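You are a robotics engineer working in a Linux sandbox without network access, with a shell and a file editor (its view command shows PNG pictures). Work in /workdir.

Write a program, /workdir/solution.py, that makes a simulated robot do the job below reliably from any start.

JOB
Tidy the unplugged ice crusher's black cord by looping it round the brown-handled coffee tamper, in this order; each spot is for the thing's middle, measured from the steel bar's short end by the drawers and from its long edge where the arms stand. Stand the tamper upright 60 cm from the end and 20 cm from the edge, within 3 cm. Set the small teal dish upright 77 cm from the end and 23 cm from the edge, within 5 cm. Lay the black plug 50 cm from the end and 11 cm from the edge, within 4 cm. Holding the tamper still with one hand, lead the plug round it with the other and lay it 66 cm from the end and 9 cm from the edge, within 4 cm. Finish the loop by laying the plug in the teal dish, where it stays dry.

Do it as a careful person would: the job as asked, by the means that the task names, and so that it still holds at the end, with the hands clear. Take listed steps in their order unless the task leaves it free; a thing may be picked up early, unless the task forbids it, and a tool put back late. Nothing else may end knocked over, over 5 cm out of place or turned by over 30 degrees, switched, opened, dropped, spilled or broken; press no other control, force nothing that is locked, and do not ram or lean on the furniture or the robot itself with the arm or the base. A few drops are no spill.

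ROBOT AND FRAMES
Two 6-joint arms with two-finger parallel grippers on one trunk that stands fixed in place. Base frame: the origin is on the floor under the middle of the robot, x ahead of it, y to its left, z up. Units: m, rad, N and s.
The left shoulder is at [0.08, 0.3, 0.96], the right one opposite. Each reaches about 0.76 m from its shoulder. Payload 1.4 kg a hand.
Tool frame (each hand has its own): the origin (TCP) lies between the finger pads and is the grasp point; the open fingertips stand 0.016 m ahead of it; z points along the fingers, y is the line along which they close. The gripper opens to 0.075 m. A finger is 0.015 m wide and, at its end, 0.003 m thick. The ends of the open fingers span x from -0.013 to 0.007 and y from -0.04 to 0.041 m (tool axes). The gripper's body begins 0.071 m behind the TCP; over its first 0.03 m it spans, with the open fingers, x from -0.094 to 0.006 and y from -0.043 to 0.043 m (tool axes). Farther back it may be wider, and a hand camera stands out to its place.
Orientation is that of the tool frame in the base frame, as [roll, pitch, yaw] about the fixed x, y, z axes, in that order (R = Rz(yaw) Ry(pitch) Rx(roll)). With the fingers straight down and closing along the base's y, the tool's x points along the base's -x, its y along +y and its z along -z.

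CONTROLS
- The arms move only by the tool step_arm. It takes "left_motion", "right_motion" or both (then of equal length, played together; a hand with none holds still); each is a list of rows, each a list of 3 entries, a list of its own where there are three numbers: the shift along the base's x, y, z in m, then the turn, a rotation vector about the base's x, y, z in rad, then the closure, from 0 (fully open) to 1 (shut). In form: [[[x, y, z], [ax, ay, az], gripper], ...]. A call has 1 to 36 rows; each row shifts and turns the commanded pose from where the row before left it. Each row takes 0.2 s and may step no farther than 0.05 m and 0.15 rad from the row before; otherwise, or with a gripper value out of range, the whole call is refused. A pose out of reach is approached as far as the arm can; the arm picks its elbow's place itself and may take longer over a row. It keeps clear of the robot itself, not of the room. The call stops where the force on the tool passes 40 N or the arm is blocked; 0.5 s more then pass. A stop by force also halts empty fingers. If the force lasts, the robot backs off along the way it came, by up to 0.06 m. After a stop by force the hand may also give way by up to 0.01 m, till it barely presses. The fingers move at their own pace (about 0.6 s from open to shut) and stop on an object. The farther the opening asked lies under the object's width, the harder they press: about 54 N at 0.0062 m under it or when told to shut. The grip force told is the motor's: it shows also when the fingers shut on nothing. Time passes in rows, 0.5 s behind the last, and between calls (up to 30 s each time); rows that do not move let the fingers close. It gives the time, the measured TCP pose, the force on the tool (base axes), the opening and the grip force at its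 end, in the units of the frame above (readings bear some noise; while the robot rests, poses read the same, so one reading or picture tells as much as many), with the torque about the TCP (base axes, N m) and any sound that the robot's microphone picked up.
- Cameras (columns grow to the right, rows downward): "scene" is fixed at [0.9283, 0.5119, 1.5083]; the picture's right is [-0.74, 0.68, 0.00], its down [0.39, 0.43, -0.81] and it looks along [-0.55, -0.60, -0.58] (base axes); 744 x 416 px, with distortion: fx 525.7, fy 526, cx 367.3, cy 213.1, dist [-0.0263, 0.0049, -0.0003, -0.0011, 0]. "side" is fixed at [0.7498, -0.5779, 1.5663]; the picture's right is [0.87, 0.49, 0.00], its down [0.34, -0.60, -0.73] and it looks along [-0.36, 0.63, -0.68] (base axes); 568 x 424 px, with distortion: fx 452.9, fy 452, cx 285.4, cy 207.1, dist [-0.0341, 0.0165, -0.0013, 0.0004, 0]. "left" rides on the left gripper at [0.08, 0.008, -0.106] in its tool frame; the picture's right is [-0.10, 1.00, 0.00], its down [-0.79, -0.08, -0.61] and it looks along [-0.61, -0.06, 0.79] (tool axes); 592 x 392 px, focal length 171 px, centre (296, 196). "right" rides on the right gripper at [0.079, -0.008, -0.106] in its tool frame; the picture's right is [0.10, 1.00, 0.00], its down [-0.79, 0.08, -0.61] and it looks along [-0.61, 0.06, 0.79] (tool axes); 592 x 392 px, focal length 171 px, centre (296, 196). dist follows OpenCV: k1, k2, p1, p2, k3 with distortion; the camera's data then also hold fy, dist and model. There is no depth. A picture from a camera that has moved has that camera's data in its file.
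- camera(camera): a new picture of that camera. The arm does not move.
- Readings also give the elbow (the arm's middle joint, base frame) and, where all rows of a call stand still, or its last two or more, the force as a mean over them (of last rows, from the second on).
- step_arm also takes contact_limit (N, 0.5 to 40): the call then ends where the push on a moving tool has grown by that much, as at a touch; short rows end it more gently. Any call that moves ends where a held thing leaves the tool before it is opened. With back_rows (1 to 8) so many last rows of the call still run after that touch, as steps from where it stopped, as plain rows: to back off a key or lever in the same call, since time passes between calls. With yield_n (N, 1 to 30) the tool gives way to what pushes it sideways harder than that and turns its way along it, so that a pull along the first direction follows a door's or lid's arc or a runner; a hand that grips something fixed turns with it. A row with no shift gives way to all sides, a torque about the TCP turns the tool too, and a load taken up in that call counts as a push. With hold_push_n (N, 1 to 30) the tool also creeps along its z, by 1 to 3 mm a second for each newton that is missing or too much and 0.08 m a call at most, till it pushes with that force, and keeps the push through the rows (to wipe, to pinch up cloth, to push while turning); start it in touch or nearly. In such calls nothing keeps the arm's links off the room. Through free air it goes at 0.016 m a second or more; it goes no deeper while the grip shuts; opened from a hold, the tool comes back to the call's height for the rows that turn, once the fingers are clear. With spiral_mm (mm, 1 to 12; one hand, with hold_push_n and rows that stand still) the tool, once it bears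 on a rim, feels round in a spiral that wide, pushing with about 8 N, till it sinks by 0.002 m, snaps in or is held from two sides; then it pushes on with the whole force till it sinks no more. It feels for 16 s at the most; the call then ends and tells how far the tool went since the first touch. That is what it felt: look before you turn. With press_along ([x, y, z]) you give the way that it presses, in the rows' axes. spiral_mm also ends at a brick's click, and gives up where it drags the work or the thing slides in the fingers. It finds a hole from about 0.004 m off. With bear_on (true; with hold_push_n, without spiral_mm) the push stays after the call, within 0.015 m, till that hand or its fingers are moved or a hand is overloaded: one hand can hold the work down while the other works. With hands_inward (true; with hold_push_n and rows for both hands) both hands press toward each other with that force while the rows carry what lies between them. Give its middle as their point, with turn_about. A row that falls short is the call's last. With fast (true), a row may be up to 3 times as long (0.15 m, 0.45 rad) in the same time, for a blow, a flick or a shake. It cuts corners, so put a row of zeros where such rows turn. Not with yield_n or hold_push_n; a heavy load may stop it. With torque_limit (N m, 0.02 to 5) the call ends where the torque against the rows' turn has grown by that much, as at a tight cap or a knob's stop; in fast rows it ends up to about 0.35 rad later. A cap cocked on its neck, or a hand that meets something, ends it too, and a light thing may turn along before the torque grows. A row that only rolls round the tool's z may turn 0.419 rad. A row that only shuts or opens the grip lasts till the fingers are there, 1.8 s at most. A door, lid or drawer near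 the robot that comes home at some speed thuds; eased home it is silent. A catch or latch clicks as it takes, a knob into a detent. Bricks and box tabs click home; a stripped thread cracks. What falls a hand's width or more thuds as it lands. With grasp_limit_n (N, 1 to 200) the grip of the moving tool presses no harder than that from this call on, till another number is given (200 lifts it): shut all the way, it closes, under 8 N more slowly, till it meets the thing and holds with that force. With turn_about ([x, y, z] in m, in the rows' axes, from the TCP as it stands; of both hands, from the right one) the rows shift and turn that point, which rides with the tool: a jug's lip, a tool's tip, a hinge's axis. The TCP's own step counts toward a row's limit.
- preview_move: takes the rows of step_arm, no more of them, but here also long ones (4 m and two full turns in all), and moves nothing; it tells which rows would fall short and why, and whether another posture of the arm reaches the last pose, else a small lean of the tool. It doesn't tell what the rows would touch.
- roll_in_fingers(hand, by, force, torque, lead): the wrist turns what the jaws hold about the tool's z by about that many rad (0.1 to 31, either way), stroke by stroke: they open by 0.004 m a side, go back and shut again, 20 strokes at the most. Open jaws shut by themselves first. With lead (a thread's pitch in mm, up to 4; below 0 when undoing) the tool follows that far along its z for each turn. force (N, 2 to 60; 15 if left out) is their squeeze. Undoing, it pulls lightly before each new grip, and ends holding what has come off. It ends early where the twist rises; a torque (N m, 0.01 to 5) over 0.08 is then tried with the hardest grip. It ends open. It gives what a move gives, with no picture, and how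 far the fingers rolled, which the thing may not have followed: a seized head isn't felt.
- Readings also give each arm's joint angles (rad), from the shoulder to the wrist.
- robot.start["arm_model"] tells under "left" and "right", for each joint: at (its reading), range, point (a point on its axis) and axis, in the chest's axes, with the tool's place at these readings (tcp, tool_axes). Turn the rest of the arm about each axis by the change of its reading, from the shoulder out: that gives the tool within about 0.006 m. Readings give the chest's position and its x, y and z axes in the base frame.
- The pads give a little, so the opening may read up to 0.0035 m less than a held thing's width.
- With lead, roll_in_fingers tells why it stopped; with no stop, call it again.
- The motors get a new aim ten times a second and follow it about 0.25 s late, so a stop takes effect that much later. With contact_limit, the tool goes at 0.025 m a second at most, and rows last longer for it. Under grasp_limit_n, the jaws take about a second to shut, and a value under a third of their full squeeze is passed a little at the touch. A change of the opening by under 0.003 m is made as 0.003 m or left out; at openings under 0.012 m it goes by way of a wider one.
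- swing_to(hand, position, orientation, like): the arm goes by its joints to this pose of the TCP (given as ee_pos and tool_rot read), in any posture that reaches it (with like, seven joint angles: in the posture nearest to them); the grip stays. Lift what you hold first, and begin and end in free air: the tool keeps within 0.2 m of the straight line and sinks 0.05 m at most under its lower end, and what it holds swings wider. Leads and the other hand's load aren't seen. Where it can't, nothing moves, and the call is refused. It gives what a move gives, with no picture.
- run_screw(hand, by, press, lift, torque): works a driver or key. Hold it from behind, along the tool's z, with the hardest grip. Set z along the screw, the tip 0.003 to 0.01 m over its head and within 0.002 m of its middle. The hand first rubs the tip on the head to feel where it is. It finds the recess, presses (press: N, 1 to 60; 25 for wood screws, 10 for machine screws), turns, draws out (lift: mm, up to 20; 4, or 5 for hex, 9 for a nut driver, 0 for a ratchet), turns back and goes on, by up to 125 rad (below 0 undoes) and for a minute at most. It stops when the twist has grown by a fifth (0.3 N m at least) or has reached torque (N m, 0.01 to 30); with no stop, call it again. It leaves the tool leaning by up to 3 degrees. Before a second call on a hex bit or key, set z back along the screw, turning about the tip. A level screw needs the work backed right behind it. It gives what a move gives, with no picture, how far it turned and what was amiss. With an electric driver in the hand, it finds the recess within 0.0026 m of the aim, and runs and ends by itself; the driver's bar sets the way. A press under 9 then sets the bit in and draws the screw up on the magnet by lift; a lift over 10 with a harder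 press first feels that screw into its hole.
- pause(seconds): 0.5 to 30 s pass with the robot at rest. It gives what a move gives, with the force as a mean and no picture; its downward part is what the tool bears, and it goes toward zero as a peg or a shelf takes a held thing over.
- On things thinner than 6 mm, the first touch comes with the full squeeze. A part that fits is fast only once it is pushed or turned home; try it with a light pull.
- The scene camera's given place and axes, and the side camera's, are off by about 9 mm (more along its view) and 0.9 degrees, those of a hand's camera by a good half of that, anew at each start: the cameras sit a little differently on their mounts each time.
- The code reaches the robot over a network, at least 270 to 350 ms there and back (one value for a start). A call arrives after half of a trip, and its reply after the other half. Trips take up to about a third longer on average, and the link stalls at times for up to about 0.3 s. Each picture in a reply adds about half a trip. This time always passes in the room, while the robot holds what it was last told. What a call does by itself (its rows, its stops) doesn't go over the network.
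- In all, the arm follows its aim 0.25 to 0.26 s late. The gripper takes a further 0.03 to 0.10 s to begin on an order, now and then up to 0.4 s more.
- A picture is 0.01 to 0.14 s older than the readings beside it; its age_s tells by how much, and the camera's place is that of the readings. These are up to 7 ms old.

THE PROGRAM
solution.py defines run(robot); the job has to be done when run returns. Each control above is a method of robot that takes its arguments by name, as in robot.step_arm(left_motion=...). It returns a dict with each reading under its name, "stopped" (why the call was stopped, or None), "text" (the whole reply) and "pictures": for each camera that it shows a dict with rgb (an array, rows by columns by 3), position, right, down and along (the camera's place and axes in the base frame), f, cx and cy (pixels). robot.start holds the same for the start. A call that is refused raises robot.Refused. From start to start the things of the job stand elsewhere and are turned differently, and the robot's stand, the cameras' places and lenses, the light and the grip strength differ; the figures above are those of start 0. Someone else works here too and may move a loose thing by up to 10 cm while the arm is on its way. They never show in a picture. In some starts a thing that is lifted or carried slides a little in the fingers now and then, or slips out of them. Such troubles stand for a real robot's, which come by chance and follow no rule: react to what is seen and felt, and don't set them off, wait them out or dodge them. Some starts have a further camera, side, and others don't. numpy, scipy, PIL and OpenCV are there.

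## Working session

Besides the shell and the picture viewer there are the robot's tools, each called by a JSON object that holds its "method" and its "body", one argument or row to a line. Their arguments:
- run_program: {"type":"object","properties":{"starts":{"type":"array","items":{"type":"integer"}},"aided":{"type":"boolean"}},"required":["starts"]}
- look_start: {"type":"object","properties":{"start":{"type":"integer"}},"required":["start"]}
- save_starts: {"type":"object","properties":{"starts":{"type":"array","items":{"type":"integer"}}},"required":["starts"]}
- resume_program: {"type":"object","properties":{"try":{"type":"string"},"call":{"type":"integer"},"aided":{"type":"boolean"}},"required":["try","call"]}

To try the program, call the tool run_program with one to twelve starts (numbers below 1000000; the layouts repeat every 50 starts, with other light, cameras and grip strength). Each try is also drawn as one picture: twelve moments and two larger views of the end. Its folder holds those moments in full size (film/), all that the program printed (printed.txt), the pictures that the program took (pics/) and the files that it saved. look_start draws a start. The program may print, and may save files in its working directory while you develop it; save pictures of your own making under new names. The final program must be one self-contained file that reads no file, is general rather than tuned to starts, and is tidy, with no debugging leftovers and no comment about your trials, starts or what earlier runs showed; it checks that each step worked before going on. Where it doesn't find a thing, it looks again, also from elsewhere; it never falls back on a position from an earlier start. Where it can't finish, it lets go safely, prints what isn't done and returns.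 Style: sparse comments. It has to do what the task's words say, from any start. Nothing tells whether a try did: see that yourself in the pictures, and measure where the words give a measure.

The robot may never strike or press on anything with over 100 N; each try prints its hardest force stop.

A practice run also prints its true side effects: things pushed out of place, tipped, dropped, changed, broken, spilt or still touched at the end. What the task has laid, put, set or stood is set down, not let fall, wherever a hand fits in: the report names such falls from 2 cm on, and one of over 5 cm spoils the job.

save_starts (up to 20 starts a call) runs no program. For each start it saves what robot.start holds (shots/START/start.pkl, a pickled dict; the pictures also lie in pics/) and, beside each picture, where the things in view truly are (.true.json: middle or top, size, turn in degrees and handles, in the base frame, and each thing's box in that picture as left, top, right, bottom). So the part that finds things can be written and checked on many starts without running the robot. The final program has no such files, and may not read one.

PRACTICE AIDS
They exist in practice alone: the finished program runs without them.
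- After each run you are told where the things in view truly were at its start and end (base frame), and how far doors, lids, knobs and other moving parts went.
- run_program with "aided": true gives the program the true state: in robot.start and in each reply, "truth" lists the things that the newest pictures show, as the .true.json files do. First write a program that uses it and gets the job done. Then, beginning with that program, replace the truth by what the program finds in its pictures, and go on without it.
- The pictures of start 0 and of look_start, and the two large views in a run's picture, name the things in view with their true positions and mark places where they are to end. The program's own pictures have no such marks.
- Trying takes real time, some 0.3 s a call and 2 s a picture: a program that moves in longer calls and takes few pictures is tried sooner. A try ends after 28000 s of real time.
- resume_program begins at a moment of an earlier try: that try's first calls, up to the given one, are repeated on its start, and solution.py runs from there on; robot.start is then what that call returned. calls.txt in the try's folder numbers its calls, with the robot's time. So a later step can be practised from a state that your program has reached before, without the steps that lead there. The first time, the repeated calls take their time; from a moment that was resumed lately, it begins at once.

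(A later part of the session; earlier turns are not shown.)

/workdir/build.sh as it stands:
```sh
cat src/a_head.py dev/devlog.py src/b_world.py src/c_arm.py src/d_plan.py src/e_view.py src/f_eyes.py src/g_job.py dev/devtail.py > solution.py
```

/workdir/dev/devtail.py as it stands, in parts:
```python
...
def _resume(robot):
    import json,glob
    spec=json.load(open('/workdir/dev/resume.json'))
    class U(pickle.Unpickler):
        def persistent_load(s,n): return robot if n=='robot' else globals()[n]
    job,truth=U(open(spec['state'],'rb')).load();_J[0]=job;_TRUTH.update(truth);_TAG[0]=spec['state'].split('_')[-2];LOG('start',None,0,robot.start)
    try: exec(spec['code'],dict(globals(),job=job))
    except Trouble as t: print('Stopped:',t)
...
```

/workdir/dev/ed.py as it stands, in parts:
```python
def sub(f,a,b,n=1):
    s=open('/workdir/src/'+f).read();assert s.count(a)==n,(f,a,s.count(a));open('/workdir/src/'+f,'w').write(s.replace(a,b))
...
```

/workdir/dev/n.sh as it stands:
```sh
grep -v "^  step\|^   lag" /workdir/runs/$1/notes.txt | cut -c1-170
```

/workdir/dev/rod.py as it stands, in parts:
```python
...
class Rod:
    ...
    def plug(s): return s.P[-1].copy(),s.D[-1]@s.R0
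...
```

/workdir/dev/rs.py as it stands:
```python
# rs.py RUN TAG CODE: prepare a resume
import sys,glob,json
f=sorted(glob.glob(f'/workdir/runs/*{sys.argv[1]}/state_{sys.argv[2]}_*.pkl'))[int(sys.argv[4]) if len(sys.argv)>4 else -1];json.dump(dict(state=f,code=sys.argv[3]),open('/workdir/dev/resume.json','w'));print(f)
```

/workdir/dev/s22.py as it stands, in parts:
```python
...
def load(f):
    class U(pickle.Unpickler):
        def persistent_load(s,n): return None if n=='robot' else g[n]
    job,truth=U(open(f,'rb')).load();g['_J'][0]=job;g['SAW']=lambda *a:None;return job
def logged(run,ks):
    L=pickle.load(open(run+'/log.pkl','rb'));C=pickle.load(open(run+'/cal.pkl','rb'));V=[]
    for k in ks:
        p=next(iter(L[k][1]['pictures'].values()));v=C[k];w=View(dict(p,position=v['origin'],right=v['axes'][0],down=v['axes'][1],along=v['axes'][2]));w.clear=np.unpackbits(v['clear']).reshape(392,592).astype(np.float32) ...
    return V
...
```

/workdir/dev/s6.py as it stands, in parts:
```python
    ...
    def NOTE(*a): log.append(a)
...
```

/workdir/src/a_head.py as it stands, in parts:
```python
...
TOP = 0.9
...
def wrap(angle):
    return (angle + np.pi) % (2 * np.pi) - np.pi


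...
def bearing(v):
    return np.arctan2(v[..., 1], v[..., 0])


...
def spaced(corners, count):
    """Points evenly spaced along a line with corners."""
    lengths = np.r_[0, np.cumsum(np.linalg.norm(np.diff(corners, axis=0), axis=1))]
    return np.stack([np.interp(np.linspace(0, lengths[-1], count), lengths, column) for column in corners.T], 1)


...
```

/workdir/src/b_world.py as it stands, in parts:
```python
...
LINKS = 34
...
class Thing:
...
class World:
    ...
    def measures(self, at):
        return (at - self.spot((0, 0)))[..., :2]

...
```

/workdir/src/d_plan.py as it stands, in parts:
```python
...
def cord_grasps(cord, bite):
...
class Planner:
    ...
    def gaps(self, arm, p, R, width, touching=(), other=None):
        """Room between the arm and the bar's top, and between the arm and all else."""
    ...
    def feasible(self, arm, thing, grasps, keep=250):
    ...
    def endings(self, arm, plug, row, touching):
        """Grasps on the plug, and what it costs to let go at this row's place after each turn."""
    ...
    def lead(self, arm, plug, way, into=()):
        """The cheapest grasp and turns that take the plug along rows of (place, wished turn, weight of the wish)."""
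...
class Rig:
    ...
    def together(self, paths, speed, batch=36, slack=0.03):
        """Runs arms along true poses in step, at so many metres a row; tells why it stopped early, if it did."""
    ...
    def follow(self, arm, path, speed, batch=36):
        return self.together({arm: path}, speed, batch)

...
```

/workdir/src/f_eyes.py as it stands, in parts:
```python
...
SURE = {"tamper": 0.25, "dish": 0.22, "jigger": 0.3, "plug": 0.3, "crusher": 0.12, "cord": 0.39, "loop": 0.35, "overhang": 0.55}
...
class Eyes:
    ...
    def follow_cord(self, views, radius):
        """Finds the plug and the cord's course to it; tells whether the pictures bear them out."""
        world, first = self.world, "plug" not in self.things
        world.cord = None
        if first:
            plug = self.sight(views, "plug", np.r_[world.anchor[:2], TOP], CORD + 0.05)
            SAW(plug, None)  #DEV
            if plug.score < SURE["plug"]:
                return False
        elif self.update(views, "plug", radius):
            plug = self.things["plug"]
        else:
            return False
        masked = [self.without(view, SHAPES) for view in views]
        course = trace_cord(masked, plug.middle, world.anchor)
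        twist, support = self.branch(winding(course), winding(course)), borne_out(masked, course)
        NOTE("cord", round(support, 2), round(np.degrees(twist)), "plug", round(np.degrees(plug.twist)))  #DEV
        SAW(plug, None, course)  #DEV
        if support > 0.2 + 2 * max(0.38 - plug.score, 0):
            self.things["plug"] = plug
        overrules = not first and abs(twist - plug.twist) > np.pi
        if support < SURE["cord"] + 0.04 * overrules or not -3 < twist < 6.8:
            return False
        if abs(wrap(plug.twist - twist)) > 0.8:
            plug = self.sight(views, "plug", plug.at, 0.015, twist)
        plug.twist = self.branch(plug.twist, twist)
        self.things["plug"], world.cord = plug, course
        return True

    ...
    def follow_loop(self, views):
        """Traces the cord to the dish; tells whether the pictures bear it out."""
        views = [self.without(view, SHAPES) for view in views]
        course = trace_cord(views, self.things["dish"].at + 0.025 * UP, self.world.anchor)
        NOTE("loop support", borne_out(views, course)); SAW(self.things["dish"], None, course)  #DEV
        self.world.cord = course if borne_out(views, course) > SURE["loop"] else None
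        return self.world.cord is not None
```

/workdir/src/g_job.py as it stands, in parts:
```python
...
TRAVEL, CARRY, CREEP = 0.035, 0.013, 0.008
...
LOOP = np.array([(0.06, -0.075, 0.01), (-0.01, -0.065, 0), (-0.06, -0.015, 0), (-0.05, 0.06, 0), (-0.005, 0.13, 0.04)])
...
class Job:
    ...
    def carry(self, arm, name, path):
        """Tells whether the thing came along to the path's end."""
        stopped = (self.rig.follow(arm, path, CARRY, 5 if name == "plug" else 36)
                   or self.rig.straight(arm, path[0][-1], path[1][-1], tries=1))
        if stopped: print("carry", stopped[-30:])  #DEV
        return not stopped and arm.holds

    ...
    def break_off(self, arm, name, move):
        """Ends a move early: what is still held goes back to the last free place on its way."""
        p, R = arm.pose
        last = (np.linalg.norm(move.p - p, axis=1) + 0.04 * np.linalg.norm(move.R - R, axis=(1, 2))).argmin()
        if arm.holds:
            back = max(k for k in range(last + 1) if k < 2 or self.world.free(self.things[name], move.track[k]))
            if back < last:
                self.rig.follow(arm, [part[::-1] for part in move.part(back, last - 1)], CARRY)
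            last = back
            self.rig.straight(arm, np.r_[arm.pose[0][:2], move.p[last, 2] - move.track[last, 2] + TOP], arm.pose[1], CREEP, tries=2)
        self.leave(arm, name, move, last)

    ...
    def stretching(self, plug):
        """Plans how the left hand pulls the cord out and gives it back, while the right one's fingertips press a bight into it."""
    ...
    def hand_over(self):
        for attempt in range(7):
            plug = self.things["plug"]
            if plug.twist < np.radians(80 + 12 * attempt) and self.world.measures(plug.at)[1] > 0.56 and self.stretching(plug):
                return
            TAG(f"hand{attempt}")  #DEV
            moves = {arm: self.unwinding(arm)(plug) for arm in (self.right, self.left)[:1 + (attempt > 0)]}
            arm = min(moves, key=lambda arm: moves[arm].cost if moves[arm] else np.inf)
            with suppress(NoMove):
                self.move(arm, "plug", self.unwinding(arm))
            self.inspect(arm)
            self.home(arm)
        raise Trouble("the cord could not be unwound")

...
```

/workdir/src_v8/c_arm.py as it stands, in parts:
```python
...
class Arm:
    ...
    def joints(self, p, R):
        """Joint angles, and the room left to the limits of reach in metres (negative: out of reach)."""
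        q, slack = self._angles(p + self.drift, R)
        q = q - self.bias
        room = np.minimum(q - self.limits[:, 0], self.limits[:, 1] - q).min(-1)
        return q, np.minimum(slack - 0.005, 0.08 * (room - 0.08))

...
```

View /workdir/view/m.png

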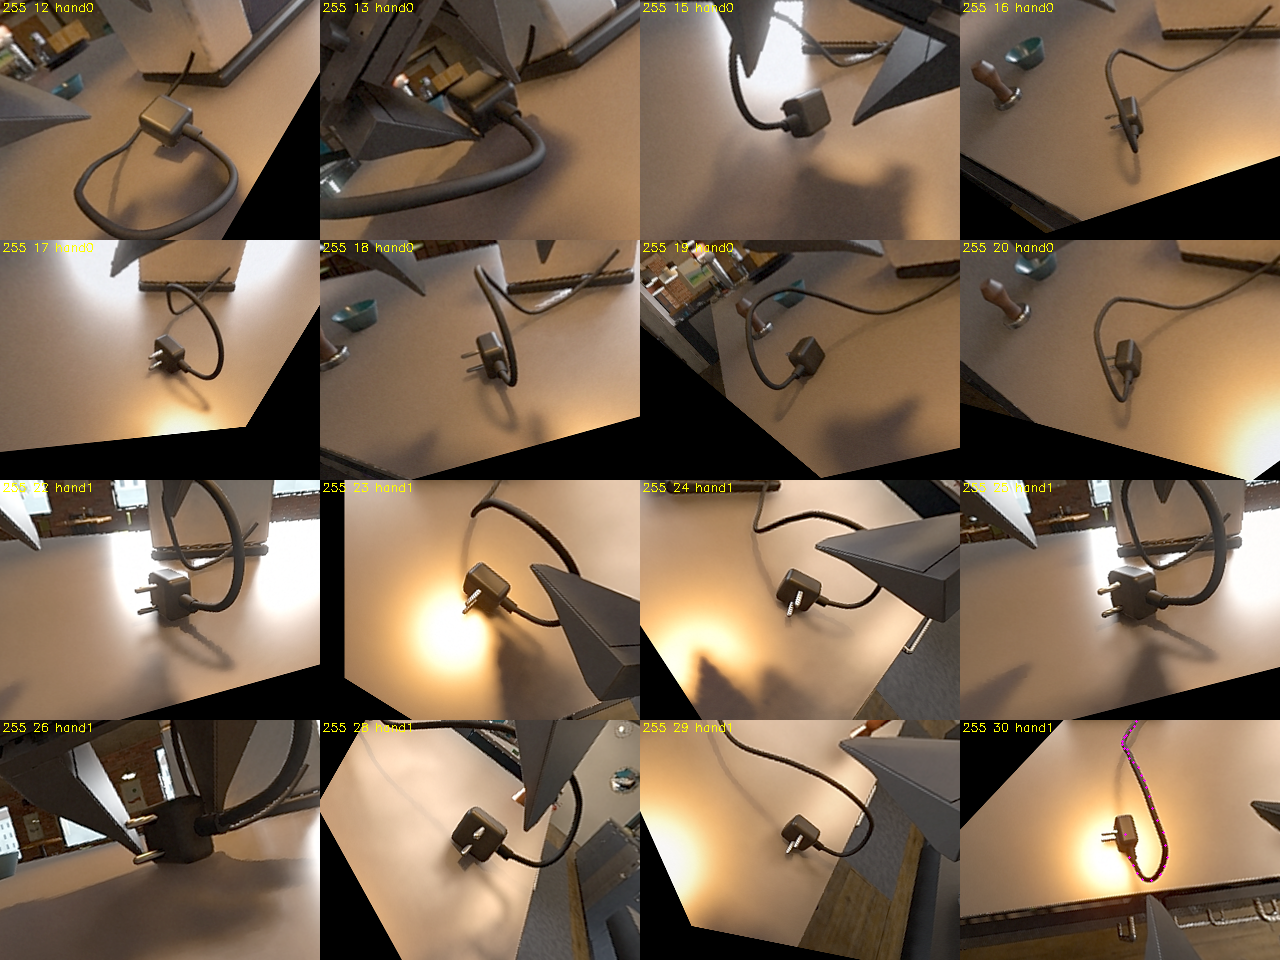

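```bash
cd /workdir; sed -n 126,150p runs/047_start255/calls.txt | cut -c1-220; cat src/c_arm.py | sed -n 1,120p | head -5; sed -n 330,437p src/d_plan.py
```

```text
126 284.2 s step_arm
127 289.9 s step_arm
128 290.2 s camera
129 293.9 s step_arm
130 295.5 s step_arm
131 296.9 s step_arm
132 298.7 s step_arm
133 299.0 s camera
134 300.5 s step_arm
135 302.3 s step_arm
136 304.1 s step_arm
137 306.0 s step_arm
138 307.6 s step_arm
139 308.8 s step_arm
140 309.9 s step_arm
141 310.1 s camera
142 311.9 s step_arm
143 313.9 s step_arm
144 315.5 s step_arm
145 315.8 s camera
146 319.7 s step_arm
147 320.0 s camera
148 321.7 s step_arm
149 322.0 s camera
150 327.9 s step_arm

# ---------------------------------------------------------------- arms

FINGER_BALLS = np.array([(-0.003, 0.002, 0.008, 0.008), (-0.008, 0.005, -0.012, 0.013),
                         (-0.014, 0.011, -0.038, 0.02), (-0.012, 0.016, -0.06, 0.02),
        return Move(total[:, k].min(), grasps.p[k:k + 1], grasps.R[k:k + 1], OPEN, tamper.held)

    def route(self, arm, p, R):
        """A free path by the joints to this pose, by way of up to two other postures."""
        start, end = arm.joints(*arm.pose)[0], arm.joints(p, R)[0]
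        ends = arm.pose_at(np.array([start, end]))
        floor, rest = (gap.min() for gap in self.gaps(arm, *ends, arm.width))
        rng = np.random.default_rng(0)
        t = np.linspace(0, 1, 10)[:-1, None, None]
        best = (np.inf, None)
        for spread, count in ((0, 1), (0.2, 120), (0.45, 200)):
            raised = np.array([0, -0.6, 0, 0, 0, 0]) * spread
            noise = spread * (rng.normal(size=(count, 6)) + 0.5 * rng.normal(size=(2, count, 6))) + raised
            share = rng.uniform(0, 0.35, (count, 1))
            knots = [start, start + share * (end - start) + noise[0], end - share * (end - start) + noise[1], end]
            knots = [np.broadcast_to(np.clip(k, *arm.limits.T), (count, 6)) for k in knots]
            q = np.concatenate([a + t * (b - a) for a, b in zip(knots, knots[1:])] + [knots[-1][None]])
            path = arm.pose_at(q)
            below, around = self.gaps(arm, *path, arm.width)
            back, reach = arm.joints(*path)
            steps = np.linalg.norm(np.diff(path[0], axis=0), axis=-1)
            squeeze = np.maximum(1 - np.minimum(below, around) / 0.035, 0) ** 2
            cost = (steps * (1 + 12 * squeeze[1:])).sum(0) + 0.04 * np.linalg.norm(np.diff(q, axis=0), axis=-1).sum(0)
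            ok = ((below.min(0) > min(floor - 0.002, 0.008)) & (around.min(0) > min(rest - 0.002, 0.012))
                  & (reach.min(0) > min(reach[0, 0], reach[-1, 0], 0) - 0.001) & (np.abs(back - q).max((0, 2)) < 0.05))
            cost[~ok] = np.inf
            k = cost.argmin()
            if cost[k] < best[0]:
                best = cost[k], (path[0][:, k], path[1][:, k])
            if best[1] is not None and (spread > 0 or squeeze.max() < 0.05):
                return best[1]
        raise Trouble(f"the {arm.side} arm has no free way")


# ---------------------------------------------------------------- moving

def reading(reply, side):
    return np.array(reply[f"{side}_ee_pos"]), Rotation.from_euler("xyz", reply[f"{side}_tool_rot"]).as_matrix()


class Rig:
    def __init__(self, robot):
        self.robot, start = robot, robot.start
        self.arms = {side: Arm(side, start["arm_model"][side], np.array(start["chest position"]), reading(start, side))
                     for side in SIDES}

    def note(self, reply):
        for side, arm in self.arms.items():
            arm.read, arm.width = reading(reply, side), reply[f"{side}_gripper_width"]
        return reply

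    def send(self, rows, **options):
        reply = self.note(self.robot.step_arm(**{f"{arm.side}_motion": rows[arm] for arm in rows}, **options))
        for arm in rows: LOG("step", arm.side, len(rows[arm]), reply)  #DEV
        return reply

    def together(self, paths, speed, batch=36, slack=0.03):
        """Runs arms along true poses in step, at so many metres a row; tells why it stopped early, if it did."""
        knots, effort = {}, 1e-6
        for arm, path in paths.items():
            p, R = arm.to_read(*path)
            p, R = np.vstack([arm.read[0], p]), np.concatenate([arm.read[1][None], R])
            knots[arm] = p, R, swings(R)
            effort = np.maximum(effort, np.maximum(np.linalg.norm(np.diff(p, axis=0), axis=1) / speed,
                                                   np.linalg.norm(swings(R), axis=1) / min(0.13, 6 * speed)))
        clock = np.r_[0, np.cumsum(effort)]
        at = np.interp(np.linspace(0, clock[-1], int(np.ceil(clock[-1])) + 1), clock, np.arange(len(clock)))
        k = np.minimum(at.astype(int), len(effort) - 1)
        t = (at - k)[:, None]
        rows, aims = {}, {}
        for arm, (p, R, swing) in knots.items():
            aims[arm] = p[k] + t * (p[k + 1] - p[k])
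            rows[arm] = [[shift.tolist(), swung.tolist(), arm.closure]
                         for shift, swung in zip(np.diff(aims[arm], axis=0), swings(turn(t * swing[k]) @ R[k]))]
        done, count = 0, len(at) - 1
        while done < count:
            reply = self.send({arm: rows[arm][done:done + batch] for arm in rows})
            if reply["stopped"]:
                return reply["stopped"]
            short = re.search(r"as far as the arm can: row (\d+)", reply["text"])
            done = min(done + (int(short[1]) if short else batch), count)
            lags = {arm: arm.read[0] - aims[arm][done] for arm in rows}
            if batch < 36: NOTE("   lag", *lags.values())  #DEV
            if done < count and max(map(np.linalg.norm, lags.values())) > slack:
                if not short:
                    self.send({arm: [[np.clip(lag / 4, -0.025, 0.025).tolist(), [0, 0, 0], arm.closure]] * 4 for arm, lag in lags.items()})
                return "fell short"
        return None

    def follow(self, arm, path, speed, batch=36):
        return self.together({arm: path}, speed, batch)

    def straight(self, arm, p, R, speed=0.012, within=0.003, tries=3):
        for _ in range(tries):
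            stopped = self.follow(arm, line(arm.pose, (p, R), 2), speed)
            if stopped or np.linalg.norm(arm.pose[0] - p) < within:
                return stopped
        return None

    def fingers(self, arm, opening, force=200):
        arm.closure = float(np.clip(1 - opening / OPEN, 0, 1))
        self.send({arm: [[[0, 0, 0], [0, 0, 0], arm.closure]] * 3}, grasp_limit_n=force)

    def picture(self, camera):
        reply = self.robot.camera(camera=camera)
        LOG("pic", camera, 0, reply)  #DEV
        return reply["pictures"][camera]
```

```bash
cd /workdir; grep -n "lag\|  step\|^==" runs/047_start255/notes.txt | awk '/== hand2/{f=1} /== hand3/{f=0} f' | cut -c1-200 | head -40; S=320 R=.2 python3 dev/zc.py 047_start255:35-40; python3 - <<'E'
import pickle,numpy as np
L=pickle.load(open('/workdir/runs/047_start255/log.pkl','rb'))
for k,e in enumerate(L):
    if e[0]=='hand2': print(k,e[0],[ (t['name'][-4:],np.round(t['centre'],3)) for t in e[1].get('truth') or [] if 'plug' in t['name']],e[1].get('left_ee_pos'))
E
```

```text
199:== hand2 call 126
204:  step left 14 t 289.9 [0.463, -0.0589, 0.9803] F [-7.5, 8.7, -2.5] w 0.075 0.2 
206:  step left 3 t 293.9 [0.4625, -0.0598, 0.9802] F [-3.9, 5.7, -2.8] w 0.075 0.1 
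207:  step left 4 t 295.5 [0.4804, -0.0691, 0.9476] F [-0.3, -0.1, 1.6] w 0.075 0.0 
208:  step left 3 t 296.9 [0.4956, -0.0648, 0.9184] F [1.6, -3.0, 1.9] w 0.075 0.2 
209:  step left 3 t 298.7 [0.4992, -0.0672, 0.9196] F [-5.7, 4.3, -0.3] w 0.042 57.2 
210:  step left 2 t 300.5 [0.4996, -0.0658, 0.9218] F [7.0, -7.4, 1.5] w 0.042 57.1 
211:  step left 5 t 302.3 [0.4851, -0.0502, 0.9331] F [2.4, -3.4, -1.3] w 0.042 57.1 
212:   lag [-0.004  0.004 -0.011]
213:  step left 5 t 304.1 [0.4799, -0.0437, 0.9342] F [9.0, -6.6, -0.7] w 0.042 57.3 
214:   lag [ 0.007  0.008 -0.011]
215:  step left 5 t 306.0 [0.4925, -0.033, 0.9353] F [12.9, -5.5, -2.8] w 0.042 58.0 
216:   lag [ 0.035  0.017 -0.011]
217:  step left 4 t 307.6 [0.5014, -0.0267, 0.936] F [-1.0, 0.0, -2.8] w 0.042 57.5 
218:  step left 2 t 308.8 [0.4995, -0.0264, 0.9259] F [2.2, -1.2, 0.5] w 0.042 57.6 
219:  step left 1 t 309.9 [0.4997, -0.0272, 0.9225] F [7.1, -3.2, 1.5] w 0.042 57.6 
220:  step left 3 t 311.9 [0.506, -0.0269, 0.9244] F [3.5, -0.3, -0.3] w 0.065 0.1 
221:  step left 6 t 313.9 [0.4777, -0.0046, 0.9667] F [-0.9, 0.6, -1.8] w 0.066 0.1 
222:  step left 3 t 315.5 [0.4752, -0.0044, 0.9658] F [-0.5, 0.5, -1.3] w 0.075 0.1 
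224:  step left 10 t 319.7 [0.483, -0.0602, 1.1254] F [-2.4, 2.1, -3.5] w 0.075 0.1 
225:  step left 3 t 321.7 [0.5545, -0.0102, 1.1118] F [-8.1, 3.1, -4.1] w 0.075 0.0 
229:  step left 8 t 327.9 [0.4304, -0.0932, 1.0158] F [-4.0, 9.7, -4.5] w 0.075 0.0 
233:  step left 13 t 336.2 [0.5011, 0.0285, 1.0182] F [6.6, -5.2, 3.7] w 0.075 0.1 
237:  step left 12 t 345.2 [0.4173, -0.0824, 1.1971] F [4.8, -4.7, 4.9] w 0.075 0.1 
242:  step left 20 t 356.2 [0.3304, 0.3469, 1.0995] F [0.9, 0.8, -0.1] w 0.075 0.0 
644:== hand2 call 459
691:  step right 17 t 1073.3 [0.4672, -0.231, 1.0021] F [2.8, 0.4, 1.5] w 0.075 0.0 
709:  step right 1 t 1078.2 [0.4743, -0.2256, 1.0006] F [-5.1, -3.0, -2.0] w 0.075 0.0 
711:  step right 3 t 1082.2 [0.4744, -0.2255, 1.0008] F [-5.4, -2.6, -1.7] w 0.075 0.1 
712:  step right 3 t 1083.6 [0.4845, -0.2233, 0.9722] F [-0.5, 0.4, 2.2] w 0.075 0.0 
713:  step right 3 t 1085.0 [0.4861, -0.2282, 0.9342] F [2.7, 1.8, 2.1] w 0.075 0.1 
714:  step right 1 t 1086.0 [0.4862, -0.229, 0.9341] F [2.4, 2.1, 0.6] w 0.075 0.0 
715:  step right 1 t 1087.0 [0.4857, -0.2292, 0.934] F [2.3, 0.5, 0.2] w 0.075 0.1 
716:  step right 3 t 1088.8 [0.4841, -0.2301, 0.9338] F [0.7, -0.3, -0.5] w 0.022 58.1 
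717:  step right 2 t 1090.5 [0.482, -0.2308, 0.9388] F [-2.2, 0.5, -4.1] w 0.022 57.8 
718:  step right 5 t 1092.3 [0.4752, -0.2316, 0.9611] F [1.5, 0.3, -2.0] w 0.004 58.6 
719:   lag [0.001 0.002 0.001]
720:  step right 5 t 1094.1 [0.4683, -0.2303, 0.9663] F [3.2, 1.4, -0.6] w 0.004 57.7 
721:   lag [0.003 0.003 0.004]
722:  step right 5 t 1095.9 [0.4635, -0.2281, 0.9744] F [-9.1, -2.2, -4.8] w 0.004 58.2 
35 hand2 [('plug', array([ 0.493, -0.071,  0.923]))] None
36 hand2 [('plug', array([ 0.494, -0.077,  0.918]))] None
38 hand2 [('plug', array([ 0.487, -0.08 ,  0.918]))] None
39 hand2 [('plug', array([ 0.487, -0.08 ,  0.918]))] None
40 hand2 [('plug', array([ 0.487, -0.08 ,  0.918]))] None
41 hand2 [('plug', array([ 0.487, -0.08 ,  0.918]))] None
42 hand2 [('plug', array([ 0.487, -0.08 ,  0.918]))] None
43 hand2 [('plug', array([ 0.487, -0.08 ,  0.918]))] None
44 hand2 [('plug', array([ 0.487, -0.08 ,  0.918]))] None
138 hand2 [('plug', array([ 0.486, -0.216,  0.922]))] None
139 hand2 [('plug', array([ 0.486, -0.216,  0.922]))] None
140 hand2 [('plug', array([ 0.492, -0.214,  0.924]))] None
142 hand2 [('plug', array([ 0.388, -0.188,  0.877]))] None
143 hand2 [('plug', array([ 0.388, -0.188,  0.877]))] None
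144 hand2 [('plug', array([ 0.388, -0.188,  0.877]))] None
145 hand2 [('plug', array([ 0.388, -0.188,  0.877]))] None
146 hand2 [('plug', array([ 0.388, -0.188,  0.877]))] None
147 hand2 [('plug', array([ 0.388, -0.188,  0.877]))] None
148 hand2 [('plug', array([ 0.388, -0.188,  0.877]))] None
149 hand2 [('plug', array([ 0.388, -0.188,  0.877]))] None
150 hand2 [('plug', array([ 0.388, -0.188,  0.877]))] None
```

View /workdir/view/m.png

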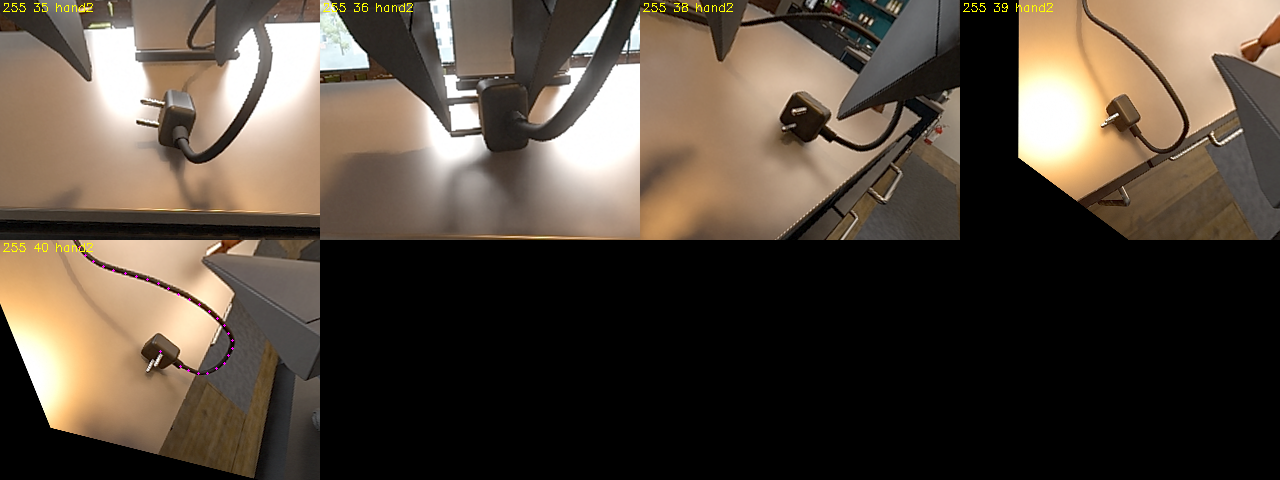

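```bash
cd /workdir; sh dev/n.sh 047_start255 | grep -v "^twists\|^bite\|way fails" | sed -n 141,260p | cut -c1-110; echo; grep -H "^cord" runs/0[2-4]*/notes.txt | awk '$3<-120 && $2>0.4' | sed 's/\/notes.txt//' | awk '{print $1,$2,$3,$5}' | grep -v 047_start255 | head -40
```

```text
start [ 82 589] th 192 true [ 75 589  18]
== park call 304
== hand0 call 304
plan plug right 10.91 tilt 16.0 y [-0.951 -0.166 -0.26 ]
saw 92 plug 0.47 [ 79 586] was [ 82 589] 191 err [ 3. -1.]
saw 94 plug 0.4 [ 79 592] was [ 79 586] 199 err [ 1. -5.]
plan plug right 12.243 tilt 20.0 y [-0.916 -0.287 -0.28 ]
saw 95 plug 0.39 [ 81 587] was [ 79 592] 194 err [  3. -10.]
saw 97 plug 0.23 [ 70 545] was [ 81 587] 218 err [ -8. -45.]
overhang 0.25 [0.015 0.219]
saw 98 plug 0.25 [ 74 545] was [ 81 587] 201 err [ -4. -45.]
overhang 0.25 [0.015 0.219]
saw 99 plug 0.32 [ 81 588] was [ 81 587] 226 err [ 3. -2.]
plan plug right 10.166 tilt 20.0 y [-0.729 -0.669 -0.143]
saw 100 plug 0.46 [ 79 589] was [ 81 588] 228 err [ 1. -1.]
saw 102 plug 0.38 [ 85 568] was [ 79 589] 218 err [ 6. -2.]
plan plug right 13.27 tilt 12.0 y [-0.767 -0.611 -0.195]
saw 103 plug 0.41 [ 86 564] was [ 85 568] 214 err [ 7. -6.]
saw 105 plug 0.36 [ 92 564] was [ 86 564] 232 err [ 4. -5.]
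plan plug right 13.185 tilt 24.0 y [-0.651 -0.758 -0.036]
saw 106 plug 0.47 [ 89 569] was [ 92 564] 236 err [ 1. -0.]
saw 108 plug 0.44 [ 88 568] was [ 89 569] 228 err [0. 1.]
plan plug right 14.552 tilt 24.0 y [-0.68  -0.732 -0.053]
saw 109 plug 0.47 [ 90 568] was [ 88 568] 228 err [2. 1.]
saw 112 plug 0.28 [ 78 506] was [ 91 525] 24 err [1. 0.]
overhang 0.511 [0.015 0.465]
saw 113 plug 0.24 [ 84 507] was [ 91 525] 112 err [7. 1.]
overhang 0.39 [0.015 0.465]
saw 114 plug 0.22 [ 59 492] was [ 91 525] 115 err [-18. -14.]
overhang 0.378 [0.015 0.463]
saw 115 plug 0.24 [ 72 488] was [ 91 525] 98 err [ -5. -18.]
overhang 0.353 [0.015 0.461]
saw 116 plug 0.28 [ 73 485] was [ 91 525] 102 err [ -4. -21.]
overhang 0.344 [0.015 0.457]
saw 117 plug 0.31 [ 79 502] was [ 91 525] 203 err [ 2. -4.]
saw 119 plug 0.42 [ 81 498] was [ 79 502] 202 err [ 4. -8.]
cord 0.56 -372 plug 202
saw 119 plug 0.42 [ 81 498] was None 202 err [ 4. -8.]
saw 120 plug 0.37 [ 79 502] was [ 81 498] 204 err [ 2. -4.]
cord 0.46 -380 plug 204
saw 120 plug 0.37 [ 79 502] was None 204 err [ 2. -4.]
saw 121 plug 0.36 [ 78 503] was [ 79 502] 204 err [ 1. -3.]
cord 0.27 348 plug 204
saw 121 plug 0.36 [ 78 503] was None 204 err [ 1. -3.]
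saw 122 plug 0.39 [ 77 502] was [ 78 503] 203 err [-0. -4.]
cord 0.21 356 plug 203
saw 122 plug 0.39 [ 77 502] was None 203 err [-0. -4.]
hand0 [ 77 502] th 203 true [ 74 508  22]
== hand1 call 413
plan plug right 9.208 tilt 12.0 y [-0.903 -0.395 -0.17 ]
saw 124 plug 0.37 [ 76 512] was [ 77 502] 204 err [-1.  6.]
saw 126 plug 0.34 [ 76 502] was [ 76 512] 213 err [-3.  5.]
plan plug right 9.231 tilt 24.0 y [-0.822 -0.56  -0.105]
saw 127 plug 0.41 [ 81 500] was [ 76 502] 215 err [2. 3.]
saw 130 plug 0.28 [ 83 473] was [ 87 499] 26 err [-1. -2.]
overhang 0.25 [0.015 0.219]
saw 131 plug 0.29 [ 83 473] was [ 87 499] 207 err [-1. -2.]
overhang 0.25 [0.015 0.219]
saw 132 plug 0.3 [ 82 475] was [ 87 499] 208 err [-2. -0.]
saw 134 plug 0.49 [ 86 475] was [ 82 475] 209 err [ 2. -0.]
cord 0.61 -372 plug 209
saw 134 plug 0.49 [ 86 475] was None 209 err [ 2. -0.]
saw 135 plug 0.39 [ 85 472] was [ 86 475] 208 err [ 1. -3.]
cord 0.3 356 plug 208
saw 135 plug 0.39 [ 85 472] was None 208 err [ 1. -3.]
saw 136 plug 0.38 [ 85 472] was [ 85 472] 209 err [ 1. -3.]
cord 0.39 356 plug 209
saw 136 plug 0.38 [ 85 472] was None 209 err [ 1. -3.]
hand1 [ 87 465] th 382 true [ 81 477  22]
== hand2 call 459
plan plug right 13.954 tilt 12.0 y [-0.909 -0.379 -0.172]
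saw 138 plug 0.34 [ 88 472] was [ 87 465] 206 err [ 4. -3.]
plan plug right 12.892 tilt 16.0 y [-0.898 -0.407 -0.165]
saw 139 plug 0.38 [ 82 480] was [ 88 472] 207 err [-2.  5.]
saw 142 plug 0.14 [ 27 507] was [-53 517] 2 err [41.  4.]
overhang 0.496 [0.015 0.521]
saw 143 plug 0.18 [ 51 507] was [-53 517] 32 err [65.  4.]
overhang 0.496 [0.015 0.517]
saw 144 plug 0.17 [ 44 514] was [-53 517] -27 err [58. 11.]
overhang 0.339 [0.015 0.515]
saw 145 plug 0.17 [ 50 511] was [-53 517] -32 err [64.  8.]
overhang 0.339 [0.015 0.511]
saw 146 plug 0.21 [305 643] was [-53 517] -52 err [319. 140.]
overhang 0.532 [0.015 0.515]
saw 147 plug 0.26 [321 518] was [-53 517] -8 err [335.  15.]
lips [array([ 0.414     , -0.02401909,  0.9       ]), array([ 0.418     , -0.60874807,  0.9       ]), array([ 
edges err [-3.  5.]
saw 150 tamper 0.47 [139 916] was None  err [-1. -2.]
saw 150 dish 0.48 [254 966] was None  err [-1. -3.]
saw 150 jigger 0.61 [ 98 285] was None  err [ 0. -3.]
== start call 508
saw 153 plug 0.28 [331 678] was None 4 err [345. 178.]
saw 154 plug 0.28 [ 25 578] was None -1 err [39. 78.]
saw 155 plug 0.27 [  2 344] was None 90 err [  16. -156.]
saw 156 plug 0.27 [283 978] was None 62 err [296. 478.]

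runs/026_start152:cord 0.55 -124 -95
runs/027_start153:cord 0.44 -388 212
runs/027_start155:cord 0.43 -156 -83
runs/027_start196:cord 0.42 -420 -53
runs/027_start196:cord 0.43 -412 -53
runs/027_start196:cord 0.41 -372 -369
runs/031_start296:cord 0.44 -516 -67
runs/035_start233:cord 0.46 -188 -75
runs/035_start233:cord 0.47 -180 -77
runs/035_start233:cord 0.48 -220 -77
runs/035_start233:cord 0.45 -228 -79
runs/036_start233:cord 0.53 -124 -95
runs/040_start243:cord 0.45 -124 239
runs/042_start277:cord 0.42 -188 -35
runs/042_start283:cord 0.52 -132 -113
runs/047_start262:cord 0.54 -132 -123
```

```bash
cd /workdir; grep -n -A4 "def holds" src/c_arm.py; grep -n "SURE = " -A3 src/*.py; grep -h "^missed" runs/0[34]*/printed.txt | awk '{print $3}' | sort | uniq -c | head -30; grep -h "^carry" runs/0[34]*/printed.txt | sort | uniq -c; cat dev/ed.py
```

```text
99:    def holds(self):
100-        return self.width > 0.4 * self.held
101-
102-    def balls(self, p, R, width):
103-        """Balls that cover hand and forearm, the fingertips first."""
src/f_eyes.py:289:SURE = {"tamper": 0.25, "dish": 0.22, "jigger": 0.3, "plug": 0.3, "crusher": 0.12, "cord": 0.39, "loop": 0.35, "overhang": 0.55}
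src/f_eyes.py-290-BALL = unit(grid(*[[-1.0, 0, 1]] * 3))
src/f_eyes.py-291-
src/f_eyes.py-292-
     10 0.0
      1 0.0003
      1 0.0035
      1 0.0036
      1 0.0037
      1 0.0038
      1 0.0047
      3 0.005
     13 carry d pose is now the measured one
     22 carry fell short
def sub(f,a,b,n=1):
    s=open('/workdir/src/'+f).read();assert s.count(a)==n,(f,a,s.count(a));open('/workdir/src/'+f,'w').write(s.replace(a,b))
def cut(f,a,b,new):
    s=open('/workdir/src/'+f).read();i=s.index(a);j=s.index(b,i) if b else len(s);open('/workdir/src/'+f,'w').write(s[:i]+new+s[j:])
```

```bash
cd /workdir; cp -r src src_v9; cat > /tmp/e1.py <<'E'
import sys;sys.path.insert(0,'/workdir/dev')
from ed import *
sub('f_eyes.py','''        if support < SURE["cord"] + 0.04 * overrules or not -3 < twist < 6.8:
            return False
        if abs(wrap(plug.twist - twist)) > 0.8:
''','''        agrees = abs(wrap(plug.twist - twist)) < 0.8
        if support < SURE["cord"] + 0.04 * overrules or not -3 - 1.6 * agrees < twist < 6.8:
            return False
        if not agrees:
''')
sub('d_plan.py','''    def together(self, paths, speed, batch=36, slack=0.03):
        """Runs arms along true poses in step, at so many metres a row; tells why it stopped early, if it did."""
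        knots, effort = {}, 1e-6
''','''    def together(self, paths, speed, wary=False):
        """Runs arms along true poses in step, at so many metres a row; tells why it stopped early, if it did."""
        knots, effort, batch = {}, 1e-6, 5 if wary else 36
''')
sub('d_plan.py','''            if batch < 36: NOTE("   lag", *lags.values())  #DEV
            if done < count and max(map(np.linalg.norm, lags.values())) > slack:
''','''            if wary: NOTE("   lag", *lags.values())  #DEV
            if wary and not all(arm.holds for arm in rows):
                return "lost its hold"
            if done < count and max(map(np.linalg.norm, lags.values())) > 0.03:
''')
sub('d_plan.py','''    def follow(self, arm, path, speed, batch=36):
        return self.together({arm: path}, speed, batch)
''','''    def follow(self, arm, path, speed, wary=False):
        return self.together({arm: path}, speed, wary)
''')
sub('g_job.py','self.rig.follow(arm, path, CARRY, 5 if name == "plug" else 36)','self.rig.follow(arm, path, CARRY, wary=name == "plug")')
sub('g_job.py','''        if arm.holds:
            back = max(''','''        if arm.width > 0.002:
            back = max(''')
sub('g_job.py','''            if plug.twist < np.radians(80 + 12 * attempt) and self.world.measures(plug.at)[1] > 0.56 and self.stretching(plug):
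''','''            unwound = abs(np.degrees(plug.twist) + 30) < 110 + 12 * attempt
            if unwound and self.world.measures(plug.at)[1] > 0.56 and self.stretching(plug):
''')
E
python3 /tmp/e1.py; sh build.sh; for r in 262 266; do sh dev/n.sh 047_start$r | awk '/== S5/{f=1} f' | grep -v "^twists\|^bite" | cut -c1-120 | head -24; cat runs/047_start$r/printed.txt | tail -12; ls runs/047_start$r | grep state; done
```

```text
== S5 call 221
plan plug left 3.439 tilt 52.0 y [0.354 0.874 0.334]
saw 58 plug 0.33 [103 653] was [104 651] -100 err [1. 1.]
saw 61 tamper 0.45 [201 596] was [205 599]  err [ 1. -3.]
saw 61 dish 0.39 [221 779] was [226 783]  err [-2. -2.]
saw 62 plug 0.36 [236 778] was None -116 err [5. 3.]
rim 0.756 inside 0.793 support 0.316
S5 [233 778] th -120 true [233 783  28] tamper [203 607] dish [225 789]
loop support 0.399
saw 66 dish 0.39 [221 779] was None  err [-2. -2.]
wrap -116.0 0.023
lips [array([ 0.419     , -0.01281182,  0.9       ]), array([ 0.422     , -0.60673452,  0.9       ]), array([ 0.423    ,
edges err [1. 7.]
saw 69 tamper 0.42 [202 597] was None  err [-0. -3.]
saw 69 dish 0.36 [223 778] was None  err [-1. -4.]
saw 69 jigger 0.66 [ 96 283] was None  err [ 2. -3.]
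== S5 call 264
saw 70 tamper 0.45 [204 599] was [202 597]  err [ 3. -1.]
saw 70 dish 0.39 [222 782] was [223 778]  err [-2.  0.]
saw 71 plug 0.37 [231 780] was None -118 err [-1.  4.]
rim 0.456 inside 0.835 support 0.216
S5 true [233 783  28] tamper [203 607] dish [225 789]
loop support 0.397
saw 75 dish 0.39 [222 782] was None  err [-2.  0.]
bend [ 87 565] th -92 true [ 89 577  21]
arch [214 631] 140
loop right 109 124 -116 79
Stopped: the cord could not be laid down round the tamper
loop right 109 123 -118 79
Stopped: the cord could not be laid down round the tamper
loop right 112 126 -116 79
Stopped: the cord could not be laid down round the tamper
Not done: lay it in the dish
S3 [122 485] th -60 true [122 497  19]
S4 [104 651] th -97 true [104 660  20]
S5 true [233 783  28] tamper [203 607] dish [225 789]
state_S3_153.pkl
state_S4_183.pkl
state_S5_221.pkl
state_S5_264.pkl
state_S5_287.pkl
state_bend_69.pkl
state_hand0_38.pkl
state_park_17.pkl
== S5 call 292
plan plug left 3.172 tilt 56.0 y [ 0.469  0.829 -0.306]
saw 77 plug 0.34 [ 90 656] was [ 86 661] -80 err [4. 3.]
saw 80 tamper 0.41 [202 594] was [207 596]  err [-2.  6.]
saw 80 dish 0.4 [221 775] was [223 774]  err [-2.  7.]
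saw 81 plug 0.32 [214 771] was None -111 err [-10.   9.]
rim 0.568 inside 0.88 support 0.323
S5 [224 772] th -90 true [222 762  27] tamper [201 588] dish [221 768]
loop support 0.369
saw 85 dish 0.4 [221 775] was None  err [-2.  7.]
wrap -112.0 0.013
lips [array([ 0.421     , -0.02082711,  0.9       ]), array([ 0.418    , -0.6052351,  0.9      ]), array([ 0.419     , -
edges err [-1.  6.]
saw 88 tamper 0.37 [199 583] was None  err [-3.  1.]
saw 88 dish 0.34 [216 760] was None  err [-5. -2.]
saw 88 jigger 0.63 [ 92 288] was None  err [-3.  1.]
== S5 call 335
saw 89 tamper 0.45 [201 587] was [199 583]  err [-0.  5.]
saw 89 dish 0.42 [219 769] was [216 760]  err [-3.  7.]
saw 90 plug 0.31 [226 763] was None -108 err [4. 7.]
rim 0.606 inside 0.842 support 0.313
S5 true [222 762  27] tamper [201 588] dish [221 768]
loop support 0.367
saw 94 dish 0.42 [219 769] was None  err [-3.  7.]
bend [ 75 564] th -73 true [ 74 563  20]
arch [212 620] 128
loop right 100 132 -112 78
Stopped: the cord could not be laid down round the tamper
loop right 98 132 -114 78
Stopped: the cord could not be laid down round the tamper
loop right 95 129 -114 78
Stopped: the cord could not be laid down round the tamper
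Not done: lay it in the dish
S3 [112 488] th -60 true [112 489  20]
S4 [ 86 661] th -81 true [ 84 653  21]
S5 true [222 762  27] tamper [201 588] dish [221 768]
state_S3_222.pkl
state_S4_252.pkl
state_S5_292.pkl
state_S5_335.pkl
state_S5_358.pkl
state_bend_142.pkl
state_hand0_35.pkl
state_hand1_73.pkl
state_park_17.pkl
```

```bash
cd /workdir; S=420 R=.17 python3 dev/zc.py 047_start262:64-66 047_start266:83-85; cat > dev/s35.py <<'E'
import sys;sys.path.insert(0,'/workdir/dev')
from s22 import *
g['NOTE']=lambda *a:None
for r,st,ks in (('262','264',(73,74,75)),('266','335',(92,93,94))):
    run=f'/workdir/runs/047_start{r}';job=load(run+f'/state_S5_{st}.pkl');V=logged(run,ks)
    print(job.eyes.follow_loop(V));world=job.world;cord=world.cord;t=job.things['tamper'].at
    print((1000*(cord-t))[8:30:2].round().T, t, job.things.keys())
    for bite in range(9, LINKS - 8, 2):
        at=cord[bite]
        for arm in job.arms:
            th=Thing("cord", at, middle=at, twist=0.0, bite=bite)
            G=cord_grasps(cord,bite);n0=(arm.joints(G.p,G.R)[1]>0).sum()
            F=job.plan.feasible(arm,th,G,150)
            print(bite,arm.side,len(G.p),n0,len(F.p),end=' | ')
        print()
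E
OMP_NUM_THREADS=1 python3 dev/s35.py
```

```text
True
[[ 77.  65.  46.  28.   9.  -9. -25. -39. -45. -49. -44.]
 [-16.  -4.   0.   4.  12.  28.  46.  66.  88. 109. 125.]
 [ 56.  72.  88. 103. 116. 119. 122. 118. 111. 100.  83.]] [ 0.607959   -0.08946443  0.9       ] dict_keys(['tamper', 'dish', 'jigger'])
9 left 922 0 0 | 9 right 922 56 13 | 
11 left 1000 0 0 | 11 right 1000 29 5 | 
13 left 996 0 0 | 13 right 996 35 0 | 
15 left 1102 0 0 | 15 right 1102 73 0 | 
17 left 1268 0 0 | 17 right 1268 143 105 | 
19 left 1268 0 0 | 19 right 1268 166 134 | 
21 left 1260 16 16 | 21 right 1260 186 150 | 
23 left 1210 37 34 | 23 right 1210 164 135 | 
25 left 1144 54 46 | 25 right 1144 142 120 | 
True
[[ 50.  35.  18.   5. -13. -28. -40. -53. -58. -59. -51.]
 [ -8.   6.  14.  16.  28.  45.  66.  86. 106. 118. 120.]
 [ 63.  76.  91. 111. 122. 130. 134. 132. 119.  98.  76.]] [ 0.602905   -0.15398851  0.9       ] dict_keys(['tamper', 'dish', 'jigger'])
9 left 1104 0 0 | 9 right 1104 87 0 | 
11 left 988 0 0 | 11 right 988 56 0 | 
13 left 644 0 0 | 13 right 644 22 0 | 
15 left 1144 0 0 | 15 right 1144 100 78 | 
17 left 1208 0 0 | 17 right 1208 152 122 | 
19 left 1256 1 1 | 19 right 1256 181 145 | 
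21 left 1266 7 7 | 21 right 1266 193 153 | 
23 left 1098 28 27 | 23 right 1098 165 137 | 
25 left 640 42 37 | 25 right 640 87 67 | 
```

View /workdir/view/m.png

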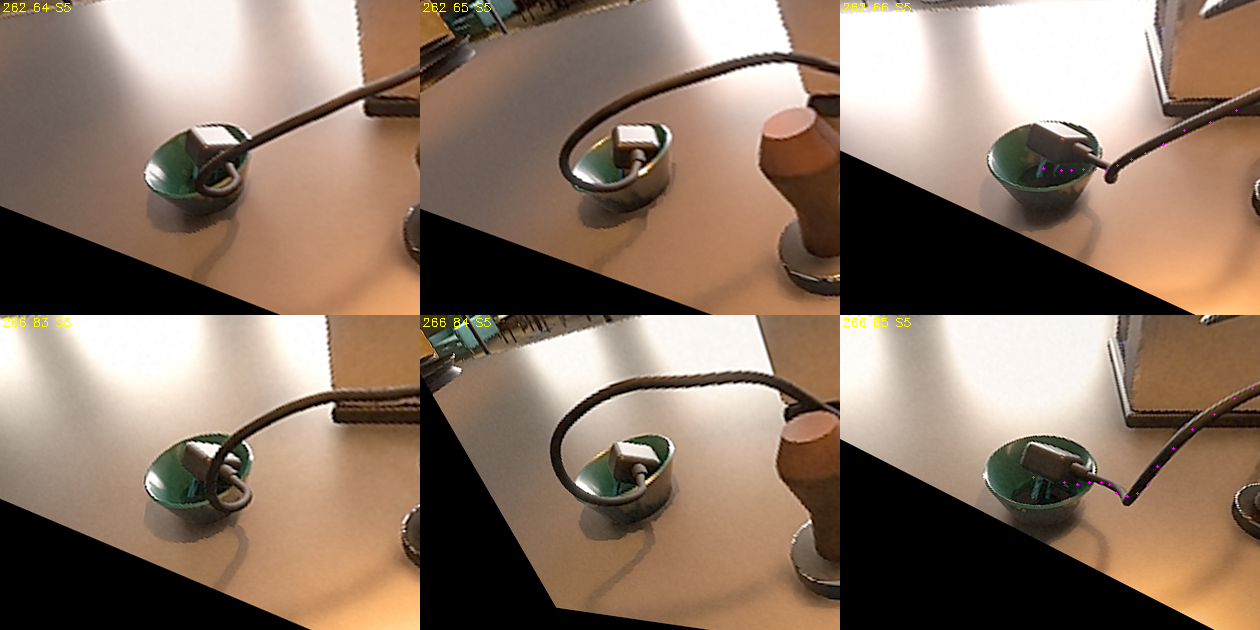

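```bash
cd /workdir; cat > dev/s35.py <<'E'
import sys;sys.path.insert(0,'/workdir/dev')
from s22 import *
g['NOTE']=lambda *a:None
for r,st,ks in (('262','264',(73,74,75)),):
    run=f'/workdir/runs/047_start{r}';job=load(run+f'/state_S5_{st}.pkl');V=logged(run,ks)
    job.eyes.follow_loop(V);world=job.world;cord=world.cord;t=job.things['tamper'].at
    loop = spaced(np.array([world.anchor, *(t + LOOP), job.things["dish"].at]), LINKS + 3)
    print((1000*(loop-t))[9:27:2].round().T)
    for bite in range(15, LINKS - 8, 2):
        at=cord[bite];place=loop[bite,:2]
        spin = wrap(bearing(loop[bite + 1] - loop[bite - 1]) - bearing(cord[bite + 1] - cord[bite - 1]))
        way = np.array([[*at, 0, 0]] * 2 + [[*place, z, spin, 0.3] for z in (at[2], TOP + 0.02, TOP + 0.009)])
        for arm in job.arms:
            th=Thing("cord", at, middle=at, twist=0.0, bite=bite)
            G,p,R,c=job.plan.endings(arm,th,way[-1],("plug",))
            if p is None: continue
            live=np.abs(p).sum(-1)>0
            reach=arm.joints(p[live],R[live])[1];fl,rest=job.plan.gaps(arm,p[live],R[live],.04,("plug",))
            print(bite,arm.side,round(np.degrees(spin)),len(G.p),np.isfinite(c).sum(),live.sum(),(reach>0).sum(),(fl>-.001).sum(),(rest>-.003).sum(),p[live][:,2].min().round(3),p[live][:,2].max().round(3),job.plan.lead(arm,th,way) is not None)
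E
OMP_NUM_THREADS=1 python3 dev/s35.py
```

```text
[[ 21.  -4. -23. -41. -59. -57. -54. -50. -38.]
 [-69. -66. -52. -34. -16.   9.  34.  59.  78.]
 [  4.   1.   0.   0.   0.   0.   0.   0.  10.]]
17 right -27 105 0 1365 1013 0 1300 0.906 0.91 False
19 right -51 134 0 2144 1551 0 1835 0.906 0.91 False
21 left -42 16 0 240 240 0 198 0.907 0.91 False
21 right -42 150 0 2250 1653 0 1922 0.906 0.91 False
23 left -34 34 0 476 476 0 384 0.907 0.91 False
23 right -34 135 0 1890 1408 0 1524 0.907 0.91 False
25 left -44 46 0 690 674 0 577 0.907 0.91 False
25 right -44 120 0 1800 1309 0 1317 0.906 0.91 False
```

```bash
cd /workdir; python3 - <<'E'
import sys;sys.path.insert(0,'/workdir/dev')
from ed import *
sub('g_job.py','for z in (at[2], TOP + 0.02, TOP + 0.009)])','for z in (at[2], TOP + 0.03, TOP + 0.019)])')
E
sh build.sh; cat dev/devtail.py; python3 dev/rs.py 047_start262 S5 "job.finish_loop();job.stand_clear()" 1; cat dev/resume.json
```

```text
_run=run
def _resume(robot):
    import json,glob
    spec=json.load(open('/workdir/dev/resume.json'))
    class U(pickle.Unpickler):
        def persistent_load(s,n): return robot if n=='robot' else globals()[n]
    job,truth=U(open(spec['state'],'rb')).load();_J[0]=job;_TRUTH.update(truth);_TAG[0]=spec['state'].split('_')[-2];LOG('start',None,0,robot.start)
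    try: exec(spec['code'],dict(globals(),job=job))
    except Trouble as t: print('Stopped:',t)
def run(robot):
    try: (_resume if robot.start['clock']>0 else _run)(robot)
    finally: DUMP()
/workdir/runs/047_start262/state_S5_264.pkl
{"state": "/workdir/runs/047_start262/state_S5_264.pkl", "code": "job.finish_loop();job.stand_clear()"}
```

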